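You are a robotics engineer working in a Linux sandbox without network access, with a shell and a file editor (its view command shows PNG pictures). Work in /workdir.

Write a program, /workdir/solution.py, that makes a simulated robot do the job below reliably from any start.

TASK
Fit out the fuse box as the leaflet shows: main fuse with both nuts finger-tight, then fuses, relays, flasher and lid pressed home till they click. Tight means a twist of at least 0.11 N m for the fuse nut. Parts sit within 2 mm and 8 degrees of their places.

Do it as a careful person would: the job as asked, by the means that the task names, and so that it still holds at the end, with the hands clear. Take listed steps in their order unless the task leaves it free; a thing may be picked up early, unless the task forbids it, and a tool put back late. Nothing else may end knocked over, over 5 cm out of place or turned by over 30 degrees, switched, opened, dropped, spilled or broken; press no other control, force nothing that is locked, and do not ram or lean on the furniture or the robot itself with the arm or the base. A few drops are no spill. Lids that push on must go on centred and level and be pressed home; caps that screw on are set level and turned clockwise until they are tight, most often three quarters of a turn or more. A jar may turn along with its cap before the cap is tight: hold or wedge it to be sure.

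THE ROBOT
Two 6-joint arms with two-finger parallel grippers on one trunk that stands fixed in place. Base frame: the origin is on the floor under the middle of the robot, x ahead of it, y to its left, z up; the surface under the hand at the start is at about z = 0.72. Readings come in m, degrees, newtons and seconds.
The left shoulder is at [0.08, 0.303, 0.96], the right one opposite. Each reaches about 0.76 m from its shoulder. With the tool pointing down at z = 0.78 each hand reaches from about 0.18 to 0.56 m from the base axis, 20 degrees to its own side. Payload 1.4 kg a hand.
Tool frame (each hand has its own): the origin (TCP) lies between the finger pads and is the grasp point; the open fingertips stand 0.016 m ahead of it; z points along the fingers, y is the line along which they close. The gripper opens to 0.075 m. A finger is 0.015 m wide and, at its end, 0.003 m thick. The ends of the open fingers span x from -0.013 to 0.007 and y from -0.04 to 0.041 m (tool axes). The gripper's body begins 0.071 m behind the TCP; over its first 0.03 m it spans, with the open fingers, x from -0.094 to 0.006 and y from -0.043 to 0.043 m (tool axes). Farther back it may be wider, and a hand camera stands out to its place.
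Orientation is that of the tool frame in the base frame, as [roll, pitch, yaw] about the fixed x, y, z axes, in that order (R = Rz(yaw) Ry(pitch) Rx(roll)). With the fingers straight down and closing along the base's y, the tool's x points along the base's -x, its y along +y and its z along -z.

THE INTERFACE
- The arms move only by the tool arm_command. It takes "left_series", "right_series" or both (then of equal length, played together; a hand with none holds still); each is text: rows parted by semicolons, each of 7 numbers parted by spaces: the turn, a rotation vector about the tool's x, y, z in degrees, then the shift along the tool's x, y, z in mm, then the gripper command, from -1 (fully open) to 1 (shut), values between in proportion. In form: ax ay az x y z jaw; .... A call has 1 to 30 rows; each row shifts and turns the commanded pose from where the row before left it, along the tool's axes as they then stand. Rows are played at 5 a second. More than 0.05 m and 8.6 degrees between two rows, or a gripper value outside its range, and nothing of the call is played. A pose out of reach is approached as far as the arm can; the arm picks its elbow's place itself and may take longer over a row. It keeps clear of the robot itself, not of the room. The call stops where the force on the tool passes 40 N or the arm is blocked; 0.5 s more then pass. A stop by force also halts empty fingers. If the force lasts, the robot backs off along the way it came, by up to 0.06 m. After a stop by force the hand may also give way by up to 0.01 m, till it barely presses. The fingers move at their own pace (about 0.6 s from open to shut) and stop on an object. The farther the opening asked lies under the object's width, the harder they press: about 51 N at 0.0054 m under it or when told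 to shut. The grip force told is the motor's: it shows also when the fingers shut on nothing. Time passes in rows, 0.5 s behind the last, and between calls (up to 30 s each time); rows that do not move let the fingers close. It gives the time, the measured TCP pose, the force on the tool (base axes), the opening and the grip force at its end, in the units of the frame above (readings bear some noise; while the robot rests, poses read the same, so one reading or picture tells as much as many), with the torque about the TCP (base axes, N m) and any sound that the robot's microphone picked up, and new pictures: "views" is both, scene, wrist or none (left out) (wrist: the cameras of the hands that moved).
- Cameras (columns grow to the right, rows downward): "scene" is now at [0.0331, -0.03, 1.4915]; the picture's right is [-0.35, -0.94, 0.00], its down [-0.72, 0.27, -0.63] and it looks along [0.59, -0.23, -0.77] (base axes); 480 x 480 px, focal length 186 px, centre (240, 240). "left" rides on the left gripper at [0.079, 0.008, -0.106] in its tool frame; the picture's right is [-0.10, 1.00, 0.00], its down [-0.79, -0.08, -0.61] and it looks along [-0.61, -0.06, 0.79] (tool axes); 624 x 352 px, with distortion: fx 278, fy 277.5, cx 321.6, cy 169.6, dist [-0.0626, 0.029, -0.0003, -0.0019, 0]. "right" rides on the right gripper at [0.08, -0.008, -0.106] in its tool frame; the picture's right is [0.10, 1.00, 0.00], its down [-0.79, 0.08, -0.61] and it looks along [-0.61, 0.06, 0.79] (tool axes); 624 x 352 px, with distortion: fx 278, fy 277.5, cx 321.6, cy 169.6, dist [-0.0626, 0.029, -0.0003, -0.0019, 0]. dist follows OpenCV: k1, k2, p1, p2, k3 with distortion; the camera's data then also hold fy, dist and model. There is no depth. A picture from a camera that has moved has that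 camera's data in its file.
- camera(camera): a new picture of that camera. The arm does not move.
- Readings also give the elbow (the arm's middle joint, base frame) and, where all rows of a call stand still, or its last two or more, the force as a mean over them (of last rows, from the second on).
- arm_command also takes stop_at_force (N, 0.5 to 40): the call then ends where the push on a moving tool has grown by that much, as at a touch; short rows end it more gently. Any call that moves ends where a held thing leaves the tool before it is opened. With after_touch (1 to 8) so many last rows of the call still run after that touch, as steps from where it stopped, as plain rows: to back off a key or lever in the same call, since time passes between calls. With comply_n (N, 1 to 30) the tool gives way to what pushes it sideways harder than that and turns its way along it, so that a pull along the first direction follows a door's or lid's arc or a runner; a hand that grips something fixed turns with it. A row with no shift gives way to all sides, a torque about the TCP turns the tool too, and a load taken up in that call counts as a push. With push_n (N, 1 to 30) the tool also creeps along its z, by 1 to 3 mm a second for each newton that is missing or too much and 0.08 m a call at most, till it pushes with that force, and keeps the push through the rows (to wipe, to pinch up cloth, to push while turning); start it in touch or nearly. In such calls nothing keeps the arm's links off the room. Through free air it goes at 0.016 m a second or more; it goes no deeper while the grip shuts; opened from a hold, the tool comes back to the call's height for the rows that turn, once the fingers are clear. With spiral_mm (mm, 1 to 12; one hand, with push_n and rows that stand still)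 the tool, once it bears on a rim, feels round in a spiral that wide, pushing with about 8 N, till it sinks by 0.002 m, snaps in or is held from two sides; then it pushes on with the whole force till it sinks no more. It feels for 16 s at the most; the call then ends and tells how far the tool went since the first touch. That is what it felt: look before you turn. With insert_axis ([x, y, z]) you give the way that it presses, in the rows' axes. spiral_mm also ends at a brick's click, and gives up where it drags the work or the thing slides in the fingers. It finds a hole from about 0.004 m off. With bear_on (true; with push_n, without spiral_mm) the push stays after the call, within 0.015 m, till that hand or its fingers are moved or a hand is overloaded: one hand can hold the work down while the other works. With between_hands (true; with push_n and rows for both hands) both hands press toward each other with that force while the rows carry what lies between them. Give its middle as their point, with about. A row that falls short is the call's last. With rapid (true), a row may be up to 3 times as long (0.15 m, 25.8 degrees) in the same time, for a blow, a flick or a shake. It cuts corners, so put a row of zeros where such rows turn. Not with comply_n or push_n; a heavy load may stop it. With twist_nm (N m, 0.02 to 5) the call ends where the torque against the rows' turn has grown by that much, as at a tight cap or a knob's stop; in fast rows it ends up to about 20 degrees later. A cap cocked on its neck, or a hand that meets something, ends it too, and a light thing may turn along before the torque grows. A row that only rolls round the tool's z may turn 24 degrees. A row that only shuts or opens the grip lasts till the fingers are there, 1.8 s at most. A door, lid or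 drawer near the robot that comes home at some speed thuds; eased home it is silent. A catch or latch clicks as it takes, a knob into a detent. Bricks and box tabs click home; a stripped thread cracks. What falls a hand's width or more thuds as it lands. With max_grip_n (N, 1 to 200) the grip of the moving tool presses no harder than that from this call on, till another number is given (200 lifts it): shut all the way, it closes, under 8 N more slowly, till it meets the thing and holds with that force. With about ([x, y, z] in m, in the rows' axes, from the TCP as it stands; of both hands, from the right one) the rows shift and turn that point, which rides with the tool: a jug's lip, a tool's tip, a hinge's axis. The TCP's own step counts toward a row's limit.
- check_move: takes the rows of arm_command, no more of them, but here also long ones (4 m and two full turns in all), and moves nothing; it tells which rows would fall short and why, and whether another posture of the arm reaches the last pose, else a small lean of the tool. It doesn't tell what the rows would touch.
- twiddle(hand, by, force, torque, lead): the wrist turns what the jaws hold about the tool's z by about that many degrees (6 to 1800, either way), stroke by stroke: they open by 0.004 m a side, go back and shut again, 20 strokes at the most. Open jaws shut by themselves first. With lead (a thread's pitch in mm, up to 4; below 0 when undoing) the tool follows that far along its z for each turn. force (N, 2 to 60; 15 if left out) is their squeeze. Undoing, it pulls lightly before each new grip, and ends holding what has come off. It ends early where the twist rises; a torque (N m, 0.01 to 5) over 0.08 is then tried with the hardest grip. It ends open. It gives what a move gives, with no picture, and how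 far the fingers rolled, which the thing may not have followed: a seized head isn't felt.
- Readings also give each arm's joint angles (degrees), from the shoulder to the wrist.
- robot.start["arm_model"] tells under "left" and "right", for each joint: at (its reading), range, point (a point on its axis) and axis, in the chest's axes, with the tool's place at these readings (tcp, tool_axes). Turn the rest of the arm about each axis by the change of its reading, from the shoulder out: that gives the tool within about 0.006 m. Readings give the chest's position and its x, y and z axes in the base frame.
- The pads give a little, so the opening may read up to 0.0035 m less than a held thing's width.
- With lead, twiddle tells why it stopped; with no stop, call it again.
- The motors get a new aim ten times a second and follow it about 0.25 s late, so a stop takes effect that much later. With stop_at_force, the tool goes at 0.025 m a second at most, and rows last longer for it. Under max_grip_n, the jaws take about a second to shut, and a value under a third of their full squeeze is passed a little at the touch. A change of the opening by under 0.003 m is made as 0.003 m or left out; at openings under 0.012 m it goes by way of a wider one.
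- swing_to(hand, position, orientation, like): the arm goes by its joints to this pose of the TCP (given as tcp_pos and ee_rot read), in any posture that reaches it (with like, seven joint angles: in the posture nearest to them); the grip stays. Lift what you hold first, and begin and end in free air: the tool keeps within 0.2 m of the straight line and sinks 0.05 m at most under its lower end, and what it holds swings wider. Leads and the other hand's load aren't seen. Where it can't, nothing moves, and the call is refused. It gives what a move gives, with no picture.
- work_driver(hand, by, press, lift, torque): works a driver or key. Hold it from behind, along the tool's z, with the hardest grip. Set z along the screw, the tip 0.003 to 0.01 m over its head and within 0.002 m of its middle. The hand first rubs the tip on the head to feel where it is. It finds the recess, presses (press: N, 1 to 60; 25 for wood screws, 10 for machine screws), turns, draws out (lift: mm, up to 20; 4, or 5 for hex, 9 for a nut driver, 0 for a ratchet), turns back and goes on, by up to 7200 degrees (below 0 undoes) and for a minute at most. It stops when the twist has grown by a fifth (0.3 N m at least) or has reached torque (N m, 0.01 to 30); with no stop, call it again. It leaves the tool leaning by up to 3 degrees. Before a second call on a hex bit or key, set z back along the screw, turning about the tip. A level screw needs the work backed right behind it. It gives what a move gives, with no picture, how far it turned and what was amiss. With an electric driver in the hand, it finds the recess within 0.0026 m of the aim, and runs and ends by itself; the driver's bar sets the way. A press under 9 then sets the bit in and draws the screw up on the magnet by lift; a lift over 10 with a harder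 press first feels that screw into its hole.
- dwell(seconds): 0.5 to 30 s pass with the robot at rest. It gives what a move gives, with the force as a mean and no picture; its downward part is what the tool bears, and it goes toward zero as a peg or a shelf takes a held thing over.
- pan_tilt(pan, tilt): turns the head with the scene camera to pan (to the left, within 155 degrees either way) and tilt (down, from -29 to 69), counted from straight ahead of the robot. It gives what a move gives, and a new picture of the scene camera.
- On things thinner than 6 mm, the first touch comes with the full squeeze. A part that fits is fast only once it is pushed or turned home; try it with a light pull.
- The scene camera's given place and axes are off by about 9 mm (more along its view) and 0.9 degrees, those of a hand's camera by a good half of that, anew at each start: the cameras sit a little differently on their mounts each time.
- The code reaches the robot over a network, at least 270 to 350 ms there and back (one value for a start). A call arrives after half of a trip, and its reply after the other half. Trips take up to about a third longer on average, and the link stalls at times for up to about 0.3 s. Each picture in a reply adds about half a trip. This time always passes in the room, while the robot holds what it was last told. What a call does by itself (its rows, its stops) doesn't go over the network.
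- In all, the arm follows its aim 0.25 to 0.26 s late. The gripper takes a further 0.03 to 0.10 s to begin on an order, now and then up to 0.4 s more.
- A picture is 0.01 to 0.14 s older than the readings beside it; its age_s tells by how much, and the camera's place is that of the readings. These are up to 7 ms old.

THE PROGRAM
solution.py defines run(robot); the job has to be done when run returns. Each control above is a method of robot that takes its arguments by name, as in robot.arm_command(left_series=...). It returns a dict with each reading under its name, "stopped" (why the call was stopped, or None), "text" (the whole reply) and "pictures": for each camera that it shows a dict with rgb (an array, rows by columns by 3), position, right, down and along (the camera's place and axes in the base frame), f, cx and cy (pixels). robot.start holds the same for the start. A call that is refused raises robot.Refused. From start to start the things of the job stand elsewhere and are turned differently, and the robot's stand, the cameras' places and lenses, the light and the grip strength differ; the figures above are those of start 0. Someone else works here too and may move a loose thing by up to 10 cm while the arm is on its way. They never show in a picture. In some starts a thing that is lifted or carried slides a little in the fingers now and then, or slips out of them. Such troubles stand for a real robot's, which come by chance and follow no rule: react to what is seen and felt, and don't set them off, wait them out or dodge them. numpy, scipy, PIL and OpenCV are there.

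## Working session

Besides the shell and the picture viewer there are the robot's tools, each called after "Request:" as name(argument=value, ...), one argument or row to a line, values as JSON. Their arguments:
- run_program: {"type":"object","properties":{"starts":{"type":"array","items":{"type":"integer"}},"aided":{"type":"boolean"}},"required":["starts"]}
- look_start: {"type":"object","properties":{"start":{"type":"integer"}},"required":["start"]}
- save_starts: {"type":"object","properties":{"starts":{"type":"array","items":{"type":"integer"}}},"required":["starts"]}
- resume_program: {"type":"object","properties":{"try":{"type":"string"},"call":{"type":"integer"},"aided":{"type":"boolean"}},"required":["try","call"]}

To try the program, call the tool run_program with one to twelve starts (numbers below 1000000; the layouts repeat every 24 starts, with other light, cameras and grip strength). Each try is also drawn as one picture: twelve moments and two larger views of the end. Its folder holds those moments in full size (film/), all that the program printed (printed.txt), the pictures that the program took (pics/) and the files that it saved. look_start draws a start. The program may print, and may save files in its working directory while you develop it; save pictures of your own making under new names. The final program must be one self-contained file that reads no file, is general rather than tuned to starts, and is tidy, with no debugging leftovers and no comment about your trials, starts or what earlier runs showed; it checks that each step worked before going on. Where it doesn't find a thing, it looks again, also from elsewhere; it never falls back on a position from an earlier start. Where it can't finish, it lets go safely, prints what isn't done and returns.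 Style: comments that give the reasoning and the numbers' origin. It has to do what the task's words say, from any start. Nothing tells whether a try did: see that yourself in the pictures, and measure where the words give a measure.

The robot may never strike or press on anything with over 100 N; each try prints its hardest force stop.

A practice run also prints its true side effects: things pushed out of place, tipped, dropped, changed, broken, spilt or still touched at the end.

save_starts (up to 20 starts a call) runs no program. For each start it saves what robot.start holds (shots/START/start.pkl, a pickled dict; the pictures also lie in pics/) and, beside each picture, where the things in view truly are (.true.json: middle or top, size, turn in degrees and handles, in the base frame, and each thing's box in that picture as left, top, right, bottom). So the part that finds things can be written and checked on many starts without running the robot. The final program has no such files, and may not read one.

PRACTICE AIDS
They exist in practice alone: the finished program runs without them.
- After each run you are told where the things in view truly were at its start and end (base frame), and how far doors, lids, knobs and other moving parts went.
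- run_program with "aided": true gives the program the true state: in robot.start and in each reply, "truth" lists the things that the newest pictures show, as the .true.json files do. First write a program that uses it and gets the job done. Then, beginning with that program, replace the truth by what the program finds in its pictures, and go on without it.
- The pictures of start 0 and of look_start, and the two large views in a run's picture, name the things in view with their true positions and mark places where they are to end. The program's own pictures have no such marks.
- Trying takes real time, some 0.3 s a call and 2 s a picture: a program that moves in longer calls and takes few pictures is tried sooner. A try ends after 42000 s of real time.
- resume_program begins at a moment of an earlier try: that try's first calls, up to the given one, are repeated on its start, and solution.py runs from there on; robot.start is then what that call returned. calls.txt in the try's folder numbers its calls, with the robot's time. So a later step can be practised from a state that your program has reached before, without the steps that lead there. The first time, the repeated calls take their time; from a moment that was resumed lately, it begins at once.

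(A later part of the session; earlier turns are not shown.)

```bash
cd /workdir; cat src/s3_box.py src/s3k_kinds.py src/s4_cal.py
```

```text
# ---------------------------------------------------------------- the fuse box
# Box frame: origin in the middle of the top, x to the back (the blade fuses are in front), y to the
# left.  All figures were measured on a mosaic of hand-camera pictures of the top.

BOX_HALF = np.array([67.5, 95.0]) * MM
BOX_HEIGHT = 28 * MM
# The white print: centre of brightness x, y, middle x, y, size x, y and amount of white (mm, mm2).
MARKS = np.array(
    [(23.97, 70.16, 23.5, 70.1, 10.8, 22.0, 105), (24.43, 23.09, 23.5, 23.1, 10.8, 21.2, 95),
     (24.17, -23.89, 23.5, -23.9, 10.8, 22.0, 107), (23.71, -70.47, 23.7, -69.7, 5.0, 27.3, 63),
     (-12.36, 74.46, -12.3, 74.3, 6.4, 14.2, 38), (-12.40, 36.23, -12.3, 36.3, 6.4, 14.4, 38),
     (-16.34, -42.46, -16.3, -42.8, 5.8, 36.3, 106)]
    + [(x, y, -60.3, 70 - 20 * k, 6.6, 4.8 if white < 20 else 9.2, white) for k, (x, y, white) in enumerate(
        [(-60.48, 69.84, 27), (-60.44, 49.80, 27), (-60.36, 29.97, 29), (-60.43, 9.79, 27),
         (-60.29, -10.05, 30), (-60.37, -30.19, 29), (-60.21, -49.81, 17), (-60.32, -69.87, 30)])])
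MARK_POINTS = np.c_[MARKS[:, :2] * MM, np.zeros(len(MARKS))]
STUDS = np.array([(0.5, -18.0, 0.0), (0.5, -68.0, 0.0)]) * MM
STUD_TOP = 19 * MM


def sketch_box(xs, ys):
    """The box's top as a grey picture over a grid of the box frame."""
    P = grid(xs, ys)[..., :2]
    image = np.where((np.abs(P) < BOX_HALF).all(-1), 0.0, 0.35)
    for _, _, x, y, dx, dy, white in MARKS:
        image[(np.abs(P / MM - (x, y)) < (dx / 2, dy / 2)).all(-1)] = white / (dx * dy)
    return image.astype(np.float32)


def best_matches(image, draw, yaws, count=1, valid=None):
    """Correlates `image` with the templates draw(yaw); returns (score, yaw, row, column) peaks."""
    scores = []
    for yaw in yaws:
        template = draw(yaw)
        pad = [(n // 2, n // 2) for n in template.shape[:2]] + [(0, 0)] * (image.ndim - 2)
        scores.append(cv2.matchTemplate(np.pad(image, pad), template, cv2.TM_CCORR) / np.linalg.norm(template))
    scores, peaks = np.array(scores), []
    for _ in range(count):
        k, row, column = np.unravel_index(scores.argmax(), scores.shape)
        peaks.append((scores[k, row, column], yaws[k], row, column))
        scores[:, max(0, row - 20):row + 20, max(0, column - 20):column + 20] = -np.inf
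    return peaks


def box_candidates(view, bench):
    """Likely box poses in a head picture: a dark slab with the brown parts block on its right."""
    cell = 4 * MM
    xs, ys = np.arange(0.2, 0.9, cell), np.arange(-0.7, 0.7, cell)
    uv = view.project(grid(xs, ys, bench + 0.02))
    logs = np.log(view.sample(uv).astype(np.float32) + 8)
    planes = np.dstack([logs.mean(2), 2 * (logs[..., 0] - logs[..., 2])])
    planes -= np.median(planes[40:110, 90:260], axis=(0, 1))
    planes = np.clip(planes, -0.8, 0.8) * view.sample(uv, view.free)[..., None]

    def draw(yaw):
        P = np.abs(apply(turn(z=-yaw), grid(*[np.arange(-90, 91) * cell] * 2))[..., None, :2] - [(0, 0), (0, -0.257)])
        box, block = ((P[..., k, :] < half).all(-1) for k, half in enumerate((BOX_HALF, (0.084, 0.104))))
        around = (P[..., 0, :] < BOX_HALF + 0.04).all(-1) & ~box
        return (box[..., None] * [-1, -0.7] + around[..., None] * [0.6, 0.4] + block[..., None] * [0, 0.6]).astype(np.float32)

    peaks = best_matches(planes.astype(np.float32), draw, np.arange(-60, 61, 4) * DEG, 3)
    return [shift(xs[row], ys[column], bench + BOX_HEIGHT) @ turn(z=yaw) for _, yaw, row, column in peaks]


def whiteness(view):
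    if not hasattr(view, "white"):
        view.white = view.rgb.min(2).astype(np.float32)
    return view.white


def search_marks(view, box):
    """The box's pose as this view has it, searched up to 70 mm and 14 degrees around `box`."""
    cell = 1.5 * MM
    xs, ys = np.arange(-100, 101) * cell, np.arange(-120, 121) * cell
    best = None
    for rise in (-0.015, 0.0, 0.015):
        uv = view.project(apply(box, grid(xs, ys, rise)))
        grey, free = view.sample(uv, whiteness(view)), view.sample(uv, view.free)
        ground = cv2.morphologyEx(cv2.GaussianBlur(grey, (0, 0), 0.7), cv2.MORPH_OPEN, np.ones((11, 11)))
        dark = ground < np.percentile(grey[60:140, 70:170], 30) * 1.5 + 5
        marks = cv2.GaussianBlur(np.clip((grey - ground) / (ground + 30), 0, 1.5) * dark * free, (0, 0), 1.5)
        top = cv2.GaussianBlur(sketch_box(xs[50:-50], ys[50:-50]) * (np.abs(grid(xs[50:-50], ys[50:-50])[..., :2]) < BOX_HALF).all(-1),
                               (0, 0), 1.5)
        top -= cv2.GaussianBlur(top, (0, 0), 6)
        middle = (top.shape[1] // 2, top.shape[0] // 2)
        peak = best_matches(marks, lambda yaw: cv2.warpAffine(top, cv2.getRotationMatrix2D(middle, yaw / DEG, 1), top.shape[::-1]),
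                            np.arange(-14, 15, 2) * DEG)[0]
        if best is None or peak[0] > best[0]:
            best = peak[0], box @ shift(xs[peak[2]], ys[peak[3]], rise) @ turn(z=peak[1])
    return best[1]


def measure_marks(view, box, free, margin):
    """Centres of brightness of the marks that lie in plain sight: their numbers and pixels.

    Blur does not move such a centre.  A mark that is partly covered shows too little or too much
    white, compared with the others, and is left out.
    """
    found = []
    for k, (_, _, x, y, dx, dy, white) in enumerate(MARKS):
        xs, ys = (c + np.arange(-n, n + 1) * 0.4 for c, n in ((x, int((dx / 2 + margin) / 0.4)), (y, int((dy / 2 + margin) / 0.4))))
        P = grid(xs * MM, ys * MM)
        uv = view.project(apply(box, P))
        if view.sample(uv, free).min() < 1:
            continue
        grey = view.sample(uv, whiteness(view))
        ground = np.percentile(np.r_[grey[0], grey[-1], grey[:, 0], grey[:, -1]], 40)
        weight = np.clip(grey - ground - 0.08 * (grey.max() - ground), 0, None)
        if grey.max() > 1.25 * ground + 8:
            centre = (P * weight[..., None]).sum((0, 1)) / weight.sum()
            found.append((k, weight.sum() / white, *view.project(apply(box, centre))))
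    found = np.array(found).reshape(-1, 4)
    if len(found):
        found = found[np.abs(np.log(found[:, 1] / np.median(found[:, 1]))) < 0.45]
    return found[:, 0].astype(int), found[:, 2:]


def sight_box(view, box, covers=(), loose=False):
    """The box's pose as this view has it, starting from `box`; None if too few marks fit.

    `covers` are convex bodies in the box frame that may hide marks.  With `loose` the start is
    taken to be rough in all six degrees of freedom; otherwise height and tilt are trusted more.
    """
    prior = np.array([20, 20, 20, 100, 100, 100] if loose else [4, 4, 1.0, 5, 5, 15]) * MM
    d = np.zeros(6)
    for margin in (4.0, 3.5, 3.0, 2.8, 2.8) if loose else (3.3, 2.8, 2.8):
        seen, mask = nudge(box, d), view.free
        view.free = mask.copy()
        studs = [stud + cuboid((-4 * MM, -4 * MM, 0), (4 * MM, 4 * MM, STUD_TOP)) for stud in STUDS]
        for solid in studs + list(covers):
            view.hide(apply(seen, solid), 0)
        free, view.free = view.free, mask
        marks, uv = measure_marks(view, seen, free, margin)
        if len(marks) < 4:
            return None
        fit = least_squares(lambda x: np.r_[(view.project(apply(nudge(box, x * prior), MARK_POINTS[marks])) - uv).ravel() / 0.3, x],
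                            d / prior, loss="soft_l1", max_nfev=15)
        d = fit.x * prior
    good = np.linalg.norm(fit.fun[:-6].reshape(-1, 2), axis=1) < 2.5
    view.marks = marks[good], uv[good]
    if good.sum() < max(4, 0.6 * len(marks)) or (loose and good.sum() < 7):
        return None
    return nudge(box, d)


# ---------------------------------------------------------------- the parts
# A part's frame has its origin in the middle of its body; when it is fitted, its axes are the box's,
# and its head points up.  Sizes were measured with the hand cameras.

X, Y, Z = np.eye(3)
# The flat of a finger near its tip, in the tool frame.
PAD = np.array([(x, 0, 16 - s) for s in np.arange(0, 26, 0.5) for x in np.arange(6, -7.1 - 1.1 * s, -0.5)]) * MM


class Grip:
    """A way to hold a part: closing along `across` from the side `up`, with the tool leaning by `lean`.

    The fingers reach `depth` under the part's face.  They are centred on it, or else they leave
    `out` of its head free for the other hand.  `G` is the tool's pose in the part's frame.
    """

    def __init__(self, kind, up, across, lean, depth, out=None):
        self.touch = depth > np.ptp(kind.body.corners @ up) - 0.5 * MM      # the fingertips go down to the bench
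        if kind.name == "main" and up[2] > 0.5 and abs(across[1]) > 0.5:
            depth = min(depth, 10.5 * MM)                                    # or to the main fuse's tabs
        self.up, self.lean, self.depth = up, lean, depth
        corners = kind.shape.corners if abs(across[2]) > 0.5 else kind.body.corners
        low, high = (corners @ across).min(), (corners @ across).max()
        self.width = high - low
        R = rot((0, -lean, 0))
        pad = PAD @ R.T
        sunk = depth - pad[:, 2].max()
        touching = pad[pad[:, 2] + sunk > 0, 0]
        along = -touching.mean() if out is None else kind.half[2] - out - touching.max()
        face = pose(up * (kind.body.corners @ up).max() + across * (low + high) / 2, np.array([np.cross(up, across), across, -up]).T)
        self.G = face @ pose((along, 0, sunk), R)


class Kind:
    """A sort of part.

    ups    directions that can point up when it lies, one of each set that looks alike
    depth  how far below its head the fingers hold it when they fit it (mm)
    entry  how far above its seat it first meets the box (mm)
    turns  how many turns about its z fit its seat
    """

    def __init__(self, name, solids, ups, depth, entry, turns=2, outline=None):
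        self.name, self.shape, self.ups = name, Shape(*solids), np.array(ups, float)
        self.body, self.colour = solids[0], solids[0].colour
        self.half = self.body.corners.max(0)
        self.depth, self.entry = depth * MM, entry * MM
        self.turns = np.array([turn(z=2 * np.pi * k / turns) for k in range(turns)])
        self.bulk = Shape(*solids, outline) if outline else self.shape
        self.flat = name in ("nut", "main", "lid")        # fitted as it lies; the others lie on their side

    def resting(self, up, x, y, yaw, level):
        """Poses on a level surface; `yaw` is the heading of the head, or else of the part's x."""
        ahead = X if abs(up[2]) > 0.5 else Z
        R = Rotation.from_rotvec(np.multiply.outer(yaw, UP)).as_matrix() @ np.array([ahead, np.cross(up, ahead), up])
        return poses(np.stack(np.broadcast_arrays(x, y, level - (self.bulk.corners @ up).min()), -1), R)

    def up(self, T):
        """The direction of the part that points up at the pose T."""
        if self.name == "flasher" and abs(T[2, 2]) < 0.7:
            return unit(T[2, :3] * (1, 1, 0))
        normals = self.body.planes[:, :3]
        return normals[(normals @ T[2, :3]).argmax()].round(6)

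    def acrosses(self, up):
        """The directions along which the fingers can close, coming from `up`."""
        if abs(up[2]) < 0.5:
            lines = [Z] if self.name == "nut" else [np.cross(Z, up), Z]
        elif self.name == "nut":
            lines = [rot((0, 0, k * 60 * DEG)) @ Y for k in range(3)]
        else:
            lines = [Y, X]
        return [sign * line for line in lines for sign in (1, -1)]

    def deepest(self, up):
        """How deep the fingers go for a part that lies on the bench."""
        height = np.ptp(self.shape.corners @ up)
        return self.depth if up[2] > 0.5 else height if height < 8 * MM else min(height - 2 * MM, 21 * MM)

    def top_grips(self):
        """Grips for fitting it."""
        return [Grip(self, Z, across, lean * DEG, self.depth) for across in self.acrosses(Z) for lean in (0, 10, 20, 30, 40, 48, -15, -30)]

    def side_grips(self, up):
        """Grips for offering it to the other hand."""
        return [Grip(self, up, np.cross(Z, up), lean * DEG, self.deepest(up), self.depth + 0.5 * MM) for lean in (0, -15, -30, 12)]

    def any_grips(self, up):
        """Grips for moving it."""
        return [Grip(self, up, across, lean * DEG, self.deepest(up) * share)
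                for across in self.acrosses(up) for lean in (0, 15, 30, 40, 50, -20, -40) for share in (1.0, 0.7)]


def centred(size, colour, at=(0, 0, 0)):
    return brick(np.array(at) - np.array(size) / 2, np.array(at) + np.array(size) / 2, colour)


def blade(colour):
    pins = [centred((5.2, 0.7, 6.5), "neutral", (x, 0, -9.4)) for x in (-4.65, 4.65)]
    return Kind("blade", [centred((19.1, 5.1, 12.3), colour)] + pins, [Y, X, -Z, Z], 7, 6.5)


def cartridge(colour):
    return Kind("cartridge", [centred((12, 14, 22), colour)], [X, Y, Z], 7, 9)


def relay(colour):
    pins = [centred((0.8, 6.3, 11), "warm", (8.4, 0, -18))]
    pins += [centred((6.3, 0.8, 11), "warm", (x, y, -18)) for x, y in ((0, 8.4), (0, -8.4), (-8.0, 0))]
    return Kind("relay", [centred((28, 28, 25), colour)] + pins, [Y, -Z, Z], 11, 11, turns=1)


KINDS = {**{colour + " blade": blade(colour) for colour in ("red", "blue", "yellow", "green", "warm")},
         **{colour + " cartridge": cartridge(colour) for colour in ("pink", "green")},
         **{colour + " relay": relay(colour) for colour in ("neutral", "blue")},
         "flasher": Kind("flasher", [prism(14, -13, 13, "neutral")] + [centred((6.3, 0.8, 11), "warm", (0, y, -18.5)) for y in (-5, 5)],
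                         [Y, -Z, Z], 11, 11),
         "nut": Kind("nut", [prism(7.5, -5, 5, "neutral", 6)], [Z, Y], 10, 15.5, turns=24),
         "main": Kind("main", [centred((18, 26, 12), "neutral")] + [centred((16, 21, 1.5), "warm", (0, y, -5.25)) for y in (-23.5, 23.5)],
                      [Z, -Z, X], 12, 17),
         "lid": Kind("lid", [centred((12, 50, 16), "neutral")], [Z], 16, 10, outline=brick((-71, -98.5, -51), (71, 98.5, -8), None))}


class Part:
    """One part of the job.  `seat` is its pose in the box frame when it is fitted."""

    def __init__(self, name, kind, x, y, z):
        self.name, self.kind, self.seat = name, KINDS[kind], shift(x * MM, y * MM, z * MM)
        self.T = None           # where it was last seen
        self.fitted = False

    def blocks(self):
        """The part as obstacles: its body and each pin."""
        return [solid(self.T, body.corners.min(0) / MM, body.corners.max(0) / MM) for body in self.kind.bulk.solids]


def parts_list():
    """The parts in the order of the leaflet."""
    blades = [("10 A", "red"), ("15 A", "blue"), ("20 A", "yellow"), ("10 A", "red"),
              ("30 A", "green"), ("15 A", "blue"), ("5 A", "warm"), ("20 A", "yellow")]
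    return [Part("main fuse", "main", 0.5, -43, 8), Part("left nut", "nut", 0.5, -18, 8.5), Part("right nut", "nut", 0.5, -68, 8.5),
            Part("30 A cartridge", "pink cartridge", 0.6, 74, 2), Part("40 A cartridge", "green cartridge", 0.6, 36, 2),
            Part("horn relay", "neutral relay", 43.5, 70.1, 12.5), Part("fan relay", "blue relay", 43.5, 23.1, 12.5),
            Part("pump relay", "neutral relay", 43.5, -23.9, 12.5), Part("flasher", "flasher", 43.5, -70, 13),
            *[Part("%s fuse of slot %d" % (rating, k + 1), colour + " blade", -43.4, 70 - 20 * k, 6.15)
              for k, (rating, colour) in enumerate(blades)],
            Part("lid", "lid", 0, 0, 41)]


# ---------------------------------------------------------------- calibration
# The readings are some degrees and millimetres off, anew at each start.  Pictures of the box from a
# dozen postures give each joint's error, the camera's place on the gripper and the box's pose.

# Spread of the unknowns: those of `Hand.set_errors`; the box's x, y, z and yaw.
ARM_SPREAD = np.r_[np.array([0.2, 0.25, 0.25, 2.5, 1.5, 2]) * DEG, np.array([3, 3, 5]) * MM, [0.35 * DEG] * 3,
                   [1.7 * MM] * 3, [0.22 * DEG] * 2]
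BOX_SPREAD = np.array([30 * MM, 30 * MM, 0.5 * MM, 6 * DEG])
PLAY = np.array([0.1, 0.04, 0.04, 0.06, 0.08, 0.08]) * DEG     # of each joint, unseen by its motor


def mark_errors(hand, view, box, q):
    view.T = hand.tool(q) @ hand.eye
    return (view.project(apply(box, MARK_POINTS[view.marks[0]])) - view.marks[1]).ravel()


def whitener(hand, view, box):
    """Weights for a picture's mark errors: the joints' play moves all of its marks together."""
    errors = np.array([mark_errors(hand, view, box, view.q + d) for d in np.vstack([np.zeros(6), np.diag(PLAY)])])
    sway = errors[1:] - errors[0]
    return np.linalg.inv(np.linalg.cholesky(sway.T @ sway + 0.2 ** 2 * np.eye(sway.shape[1])))


def calibrate(hands, box, bench):
    """Fits the hands to their sightings of the box; returns the box."""
    hands = [hand for hand in hands if hand.sightings]
    weights = [[whitener(hand, view, box) for view in hand.sightings] for hand in hands]
    origin = shift(z=bench + BOX_HEIGHT - box[2, 3]) @ box

    def unpack(x):
        for hand, errors in zip(hands, x[4:].reshape(len(hands), -1)):
            hand.set_errors(errors * ARM_SPREAD)
        d = x[:4] * BOX_SPREAD
        return origin @ shift(*d[:3]) @ turn(z=d[3])

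    def misfit(x):
        box, parts = unpack(x), [x]
        for hand, weight in zip(hands, weights):
            parts += [W @ mark_errors(hand, view, box, view.q) for view, W in zip(hand.sightings, weight)]
        return np.concatenate(parts)

    start = np.concatenate([np.zeros(4)] + [hand.errors / ARM_SPREAD for hand in hands])
    fit = least_squares(misfit, start, loss="soft_l1", f_scale=2.5, max_nfev=8, ftol=1e-3)
    box = unpack(fit.x)
    for hand in hands: log('cal', hand.side, len(hand.sightings), hand.errors / np.repeat([DEG, MM, DEG, MM, DEG], [6, 3, 3, 3, 2]), box[:3, 3] / MM, '%.2f %.2f' % (heading(box[:, 0]) / DEG, fit.fun.std()))  #DBG
    return box
```

```bash
cd /workdir; cat src/s4v_vision.py src/s5_room.py src/s6_find.py
```

```text
# ---------------------------------------------------------------- finding things in pictures
# Colours are told as logarithms against the bench's own colour, which cancels the light and the
# camera's cast: red over green, green over blue, brightness.

PALETTE = {"red": [(0.94, -0.02, -0.4), (0.6, -0.07, -0.1)], "pink": [(0.37, -0.32, 0.25)],
           "blue": [(-0.67, -0.62, -0.15), (-0.46, -0.63, -0.25)], "green": [(-0.77, 0.35, -0.25), (-0.5, 0.18, 0.0)],
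           "yellow": [(0.08, 0.99, 0.0), (0.04, 0.62, 0.1)], "warm": [(0.12, 0.2, 0.1), (0.3, 0.25, -0.1), (0.1, 0.35, -0.2)],
           "neutral": [(-0.07, -0.17, -0.8), (-0.07, -0.17, -0.3), (-0.07, -0.16, 0.2)],
           "bench": [(0.0, 0.0, 0.1), (0.0, 0.0, -0.45)], "flange": [(-0.31, -0.27, -0.6)]}
BRIGHTNESS_WEIGHT = 0.12        # shadows change brightness eight times as much as they change hue


def classify(view, bench_pixels):
    """For each colour, a map from -1 (surely not) to 1 (surely so); 0 where nothing is seen."""
    logs = np.log(cv2.GaussianBlur(view.rgb, (0, 0), 0.6).astype(np.float32) + 8)
    logs -= np.median(logs[bench_pixels][::7], 0)
    view.shade = logs.mean(2)
    planes = logs[..., 0] - logs[..., 1], logs[..., 1] - logs[..., 2], view.shade
    distances = np.sqrt([np.min([(planes[0] - a) ** 2 + (planes[1] - b) ** 2 + (BRIGHTNESS_WEIGHT * (planes[2] - c)) ** 2
                                 for a, b, c in samples], 0) for samples in PALETTE.values()])
    best, second = np.partition(distances, 1, axis=0)[:2]
    view.colours = {}
    for name, own in zip(list(PALETTE)[:-2], distances):
        rival = np.where(own == best, second, best)
        view.colours[name] = (np.clip(2.5 * (rival - own) / (rival + own), -1, 1) * view.free * 127).astype(np.int16)


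def coverage(shape, T, views):
    """For the poses T: the shape's area in the pictures that has its colours, and that has not."""
    right, wrong = np.zeros((2, len(T)))
    low, high = shape.solids[0].corners.min(0), shape.solids[0].corners.max(0)
    for view in views:
        M = (inv(view.T) @ T).astype(np.float32)
        towards = -np.einsum("nij,ni->nj", M[:, :3, :3], M[:, :3, 3])
        towards /= np.linalg.norm(towards, axis=1, keepdims=True)
        for colour, (points, normals) in shape.skin.items():
            area = (towards @ normals.T).clip(0)
            some = area.any(0)
            points, area = points[some], area[:, some]
            if colour != shape.solids[0].colour:        # pins may lie behind the body
                ends = (np.array([low, high], np.float32)[:, None, None] - points) / (towards[:, None] + 1e-9)
                area *= ends.min(0).max(-1).clip(0) > ends.max(0).min(-1)
            if len(points):
                match = area * view.sample(view.pixels(points @ M[:, :3, :3].transpose(0, 2, 1) + M[:, None, :3, 3]), view.colours[colour])
                right += match.clip(0).sum(1)
                wrong -= match.clip(None, 0).sum(1)
    return right / 127 / len(views), wrong / 127 / len(views)


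def overlap(shape, T, views):
    """How well a pose accounts for a patch of colour, from 0 to 1 (intersection over union)."""
    size = 1 + min(0.5, 10 * MM / (shape.high - shape.low).max())
    (right, wider), (wrong, _) = coverage(shape, np.array([T, T @ np.diag([size, size, size, 1])]), views)
    return right / (max(right, wider * size ** 2) + wrong + 1e-9)


def evolve(score, T, spread, rounds=5, count=100):
    """Random search for the pose that scores best, from the poses T, along the base's axes."""
    random = np.random.default_rng(0)
    values = score(T)
    for k in range(rounds):
        best = np.argsort(-values)[:6]
        d = random.normal(size=(count, 6)) * spread * 0.62 ** k
        parents = T[best[np.arange(count) % len(best)]]
        children = poses(parents[:, :3, 3] + d[:, :3], Rotation.from_rotvec(d[:, 3:]).as_matrix() @ parents[:, :3, :3])
        T, values = np.concatenate([T[best], children]), np.r_[values[best], score(children)]
    return T[values.argmax()], values.max()


def visible_edges(shape, T, view, covers):
    """The shape's edge points that the view shows, their directions, and weights: an outline is
    seen more surely than a crease."""
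    points, directions, one, two = shape.edges
    eye = apply(inv(T), view.centre)
    front = [((eye - points) * n).sum(1) > 0 for n in (one, two)]
    weights = np.where(front[0] != front[1], 1.0, 0.4 * (front[0] & ((one * two).sum(1) < 0.7)))
    keep = np.flatnonzero(weights)
    for solid, S in [(solid, T) for solid in shape.solids] + list(covers):
        keep = keep[~solid.hides(apply(inv(S) @ T, points[keep]), apply(inv(S), view.centre))]
    if len(keep):
        keep = keep[view.sample(view.project(apply(T, points[keep]))[None], view.free)[0] > 0]
    return points[keep], directions[keep], weights[keep]


def edge_profiles(view, T, points, directions, offsets):
    """The pictures' contrast across the edges, at the given offsets in pixels."""
    uv = view.project(apply(T, points))
    along = view.project(apply(T, points + 0.1 * MM * directions)) - uv
    along /= np.linalg.norm(along, axis=1, keepdims=True) + 1e-12
    across = along[:, ::-1] * (1, -1)
    if not hasattr(view, "tone"):
        view.tone = np.sqrt(view.rgb.astype(np.float32) + 4)
    line = uv[:, None] + across[:, None] * offsets[:, None]
    step = sum(view.sample(line + (k * along + 0.6 * side * across)[:, None], view.tone) * side for k in (-1, 0, 1) for side in (-1, 1))
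    return uv, across, np.linalg.norm(step, axis=2) / 3


def fit_edges(shape, T, views, spread, axes=np.eye(3), covers=(), reach=3.0):
    """Draws a pose onto the edges in the pictures.  `spread` tells how far it may be off, along and
    about `axes`.  Returns the pose and the mean contrast along the edges."""
    F = pose(T[:3, 3], axes)
    offsets = np.arange(-2.5 * reach, 2.5 * reach + 0.1, 0.5)

    def place(x):
        return F @ pose(x[:3] * spread[:3], rot(x[3:] * spread[3:])) @ inv(F) @ T

    x, contrast = np.zeros(6), 0.0
    for widths in (reach * np.array([1, 1, 0.7, 0.7]), np.array([1.4, 1.4, 1.0, 1.0, 1.0])):
        here, rows = place(x), []
        for view in views:
            points, directions, weights = visible_edges(shape, here, view, covers)
            if len(points):
                uv, across, profiles = edge_profiles(view, here, points, directions, offsets)
                J = [((view.project(apply(place(x + 0.01 * e), points)) - uv) * across).sum(1) * 100 for e in np.eye(6)]
                rows.append(np.c_[np.transpose(J), weights, profiles])
        if not rows:
            return T, 0.0
        J, weights, profiles = np.hsplit(np.vstack(rows), [6, 7])
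        start, weights = x.copy(), weights[:, 0]
        for width in np.repeat(widths, 2):
            gap = offsets - (J @ (x - start))[:, None]
            pull = profiles ** 3 * np.exp(-0.5 * (gap / width) ** 2)
            strength = np.cbrt(pull.max(1))
            w = weights * np.minimum(strength / (np.median(strength) + 1e-9), 1) ** 2 / width ** 2
            error = (pull * gap).sum(1) / (pull.sum(1) + 1e-12)
            x += np.linalg.solve(J.T * w @ J + np.eye(6), J.T @ (w * error) - x)
        contrast = np.average(np.minimum(strength, 1.5), weights=weights)
    return place(x), contrast


# ---------------------------------------------------------------- moving about the bench

def solid(T, low, high):
    """An obstacle: the pose of its middle and its half size.  `low` and `high` are in mm."""
    low, high = np.array(low) * MM, np.array(high) * MM
    return T @ pose((low + high) / 2), (high - low) / 2


def clearances(T, points, radii, solids):
    """For each of the poses T, the least room between the points that ride on it and the solids."""
    room = np.full(len(T), 0.05, np.float32)
    world = points @ T[:, :3, :3].transpose(0, 2, 1).astype(np.float32) + T[:, None, :3, 3].astype(np.float32)
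    low, high = world.min((0, 1)) - 0.1, world.max((0, 1)) + 0.1
    for S, half in solids:
        extent = np.abs(S[:3, :3]) @ half
        if (S[:3, 3] + extent < low).any() or (S[:3, 3] - extent > high).any():
            continue
        outside = np.abs((world - S[:3, 3].astype(np.float32)) @ S[:3, :3].astype(np.float32)) - half.astype(np.float32)
        inside = np.minimum(np.maximum(np.maximum(outside[..., 0], outside[..., 1]), outside[..., 2]), 0)
        np.maximum(outside, 0, out=outside)
        room = np.minimum(room, (np.sqrt(np.einsum("npd,npd->np", outside, outside)) + inside - radii).min(1))
    return room


class Room:
    """What is known of the bench, and the moves that keep clear of it."""

    def __init__(self, robot):
        self.robot = robot
        self.hands = [Hand(robot, "left"), Hand(robot, "right")]
        self.bench = 0.72           # as the task gives it, until the pictures tell it better
        self.box = None
        self.parts = parts_list()
        self.surveyed = False

    def nearest_first(self, point):
        return sorted(self.hands, key=lambda hand: np.linalg.norm(hand.shoulder - point))

    def other(self, hand):
        return self.hands[hand is self.hands[0]]

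    def solids(self, without=()):
        box = self.box
        solids = [solid(np.eye(4), (-100, -520, 820), (150, 520, 905)),     # the plate that carries the arms
                  solid(box, (235, -400, -30), (500, 600, 300))]            # the leaflets
        if not self.surveyed:
            return solids + [solid(box, (-600, -900, -30), (600, 900, 35))]
        solids += [solid(box, (-71, -98.5, -28), (71, 98.5, 0)), solid(box, (-60, -118, -28), (60, 118, -24)),
                   solid(box, (-82, -364, -28), (92, -150, -12))]
        solids += [solid(box @ pose(stud), (-4, -4, 0), (4, 4, STUD_TOP / MM)) for stud in STUDS]
        held = [hand.load for hand in self.hands]
        return solids + [block for part in self.parts if part.T is not None and part not in [*without, *held] for block in part.blocks()]

    def room(self, hand, T, opening=None, without=(), floor=True):
        """Clearance of the gripper, and of what it holds, at each of the poses T."""
        points, radii = gripper_points(round(hand.opening if opening is None else opening, 3))
        if hand.load is not None and hand.load not in without:
            skin = apply(hand.grip, hand.load.kind.bulk.edges[0, ::3]).astype(np.float32)
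            points, radii = np.vstack([points, skin]), np.r_[radii, np.zeros(len(skin), np.float32)]
        T = np.reshape(T, (-1, 4, 4))
        room = clearances(T, points, radii, self.solids(without))
        if floor:
            room = np.minimum(room, (T[:, 2, :3] @ points.T + T[:, 2, 3:] - radii).min(1) - self.bench)
        return room

    def first_clear(self, hand, T, cost, needed, elbow=BENT, **options):
        """The postures for the poses T that are in reach and clear of things, cheapest first."""
        q = hand.postures(T, elbow)
        fine = np.flatnonzero(~np.isnan(q[:, 0]))
        fine = fine[np.argsort(cost(q)[fine])]
        for first in range(0, len(fine), 16):
            some = fine[first:first + 16]
            yield from q[some[self.room(hand, T[some], **options) > needed]]

    def route(self, hand, goal, start=None):
        """A joint path to the posture `goal` that keeps 20 mm from everything where it can."""
        start = hand.q if start is None else start
        ends = np.array([hand.tool(start), hand.tool(goal)])
        needed = min(20 * MM, self.room(hand, ends).min()) - 2 * MM
        best = None
        for rise in (0.0, 0.03, 0.06, 0.1, 0.15):
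            stops = [start]
            for T in ends:
                up = max(0.0, ends[:, 2, 3].min() + rise - T[2, 3])
                for inward in (0.0, 0.4, 1.0):       # a stretched arm can rise only by drawing in
                    q = hand.postures(pose(up * (UP - inward * unit((T[:3, 3] - hand.shoulder) * (1, 1, 0)))) @ T, STRETCHED, DEG)
                    if up > 0 and not np.isnan(q[0]):
                        stops.append(q)
                        break
            path = [q for a, b in zip(stops, stops[1:] + [goal]) for q in hand.arc(b, a)]
            halves = [(a + b) / 2 for a, b in zip([start] + path, path)]
            room = min(self.room(hand, [hand.tool(q) for q in qs]).min() for qs in (path, halves))
            if best is None or room > best[0]:
                best = room, path
            if room > needed:
                break
        if best[0] < min(needed, 4 * MM):
            raise Trouble("no clear way for the %s arm" % hand.side)
        return best[1]

    def travel(self, hand, goal, alone=True):
        if alone:
            self.park(self.other(hand))
        hand.follow(self.route(hand, goal))

    def park(self, hand):
        """Out to the side, where the hand is in the way of neither the other one nor the head."""
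        side = np.sign(hand.shoulder[1])
        goal = hand.solve(pose((0.26, side * 0.42, self.bench + 0.23), attitudes(side * 30 * DEG)))
        if np.abs(goal - hand.q).max() > 4 * DEG:
            hand.follow(hand.arc(goal) if self.box is None else self.route(hand, goal))

    def view_poses(self, hand, target, distance, lean, roll, side=0.0, off=20 * DEG):
        """Tool poses that show `target` from `distance`, `off` away from the fingers' direction."""
        R = attitudes(heading(target - hand.shoulder), lean, roll, side)
        sight = R @ [-np.sin(off), 0, np.cos(off)]
        return poses(target - sight * distance[:, None] - R @ hand.eye[:3, 3], R), sight

    def view_posture(self, hand, target, near, needed=25 * MM):
        """A posture that shows `target` steeply from about the distance `near`, or None."""
        distance, lean, roll = combinations(near * np.array([1, 1.15, 1.3, 1.5, 1.8]), np.arange(-30, 56, 5) * DEG,
                                            np.arange(-90, 91, 30) * DEG)
        T, sight = self.view_poses(hand, target, distance, lean, roll)
        cost = np.log(distance / np.clip(-sight[:, 2], 0.05, 1) ** 1.5)
        return next(self.first_clear(hand, T, lambda q: cost + 0.15 * np.abs(q[:, 5] - hand.q[5]) + 0.05 * np.abs(roll), needed), None)

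    def picture(self, hand, posture):
        self.travel(hand, posture)
        hand.play([hand.command])       # the arm creeps on for a moment
        return hand.view()

    # -- finding the box, and calibrating the arms on it

    def scene(self, pan=0.0, tilt=55.0):
        view = View(self.robot.pan_tilt(pan=pan, tilt=tilt)["pictures"]["scene"])
        keep_view(view)  #DBG
        return view

    def sight(self, hand, view):
        """Measures the box's marks in a picture, for the calibration."""
        seen = sight_box(view, self.box, loose=True) if len(hand.sightings) > 3 else None
        if seen is None:
            seen = sight_box(view, search_marks(view, self.box), loose=True)
        if seen is not None:
            hand.sightings.append(view)
        return seen

    def find_box(self):
        for pan in (0.0, -20.0, 20.0):
            for box in box_candidates(self.scene(pan), self.bench):
                self.box = box
                hand = self.nearest_first(box[:3, 3])[0]
                posture = self.view_posture(hand, box[:3, 3], 0.28, 48 * MM)
                seen = None if posture is None else self.sight(hand, self.picture(hand, posture))
                if seen is not None:
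                    self.box = calibrate([hand], box, self.bench)
                    return
                self.park(hand)
        raise Trouble("the fuse box was not found")

    def study_box(self, hand, count=12):
        """Looks at the box from postures that differ as much as the arm allows."""
        target = self.box[:3, 3]
        distance, lean, roll, side = combinations([0.21, 0.26, 0.31], np.arange(-30, 46, 7.5) * DEG,
                                                  np.arange(-100, 101, 25) * DEG, np.arange(-30, 31, 15) * DEG)
        T, sight = self.view_poses(hand, target, distance, lean, roll, side)
        steep = sight[:, 2] < -0.6
        if not hand.sightings:
            self.sight(hand, self.picture(hand, self.view_posture(hand, target, 0.28, 48 * MM)))
            self.box = calibrate([hand], self.box, self.bench)
        options = np.array(list(self.first_clear(hand, T[steep], lambda q: q[:, 0], 45 * MM)))
        weights = np.array([1, 1, 1, 1, 1, 0.5])
        chosen = [hand.q]
        while len(chosen) < count:
            chosen.append(options[np.linalg.norm((options[:, None] - chosen) * weights, axis=2).min(1).argmax()])
        chosen = chosen[1:]
        while chosen:
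            posture = chosen.pop(int(np.argmin([np.linalg.norm(q - hand.q) for q in chosen])))
            if self.sight(hand, self.picture(hand, posture)) is not None and len(hand.sightings) in (2, 4, 7):
                calibrate([hand], self.box, self.bench)
        self.box = calibrate(self.hands, self.box, self.bench)

    def survey(self, hand):
        """Pictures of this hand's share of the bench around the box, row by row."""
        views = []
        for row, x in enumerate((-0.22, -0.11, 0.0, 0.1, 0.19)):
            for y in np.arange(0.27, -0.45, -0.17)[::(1, -1)[row % 2]]:
                target = apply(self.box, (x, y, -BOX_HEIGHT))
                posture = self.view_posture(hand, target, 0.26) if self.nearest_first(target)[0] is hand else None
                if posture is not None:
                    views.append(self.picture(hand, posture))
        return views


class Finder(Room):
    def look(self, hand):
        hand.play([hand.command], views="wrist")
        return hand.view(hand.reply["pictures"][hand.side])

    def paint(self, view):
        uv = np.stack(np.meshgrid(np.arange(0, 624, 4.), np.arange(0, 352, 4.)), -1)
        P = apply(inv(self.box), view.on_level(uv, self.bench))
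        ok = (np.abs(P[..., 0] + .03) < .23) & (np.abs(P[..., 1] + .1) < .42) & ~((np.abs(P[..., 0]) < .1) & (np.abs(P[..., 1] + .12) < .26))
        classify(view, (cv2.resize(ok.astype(np.uint8), (624, 352)) * view.free) > 0)

    def locate(self, part, views):
        k = part.kind
        for v in views: self.paint(v)
        up = k.up(part.T); old = part.T
        x, y, yaw = combinations([-.003, .003], [-.003, .003], heading(part.T[:3, 0 if abs(up[2]) > .5 else 2]) + np.array([-5, 5]) * DEG)
        T = k.resting(up, part.T[0, 3] + x, part.T[1, 3] + y, yaw, .72)
        T = evolve(lambda T: np.subtract(*coverage(k.shape, T, views)), T, np.array([2, 2, 0, 0, 0, 8]) * U6)[0] if k.name != 'lid' else part.T
        part.T, con = fit_edges(k.bulk, T, views, np.array([2, 2, .5, .5, .5, 8]) * U6)
        log('locate', part.name, (part.T - old)[:3, 3] / MM, '%.1f' % (between(old, part.T)[3:] @ up / DEG), '%.2f %.2f' % (overlap(k.shape, part.T, views), con))
        shot(views[-1], [(k.bulk, part.T)], 'loc')

    def fingers(self):
        return [(Solid(corners / MM, None), hand.tool()) for hand in self.hands for corners in finger_solids(hand.opening)]

    def in_hand(self, hand, views, spread):
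        T, old = hand.tool(), hand.grip.copy()
        P, con = fit_edges(hand.load.kind.shape, T @ hand.grip, views, np.array(spread) * U6, T[:3, :3], self.fingers(), 4)
        hand.grip = inv(T) @ P
        log('in hand', hand.load.name, hand.grip[:3, 3] / MM, 'change', (hand.grip - old)[:3, 3] / MM, rotvec(hand.grip[:3, :3] @ old[:3, :3].T) / DEG, '%.2f' % con)
        for v in views: shot(v, [(hand.load.kind.shape, P)], 'hand')

    def box_in(self, view):
        covers = [apply(inv(self.box) @ part.T, body.corners) for part in self.parts if part.fitted for body in part.kind.shape.solids]
        hand = view.hand
        if hand.load is not None:
            covers += [apply(inv(self.box) @ view.tool @ hand.grip, body.corners) for body in hand.load.kind.shape.solids]
        box = sight_box(view, self.box, covers)
        if box is None: log('no box')  #DBG
        return self.box if box is None else box
```

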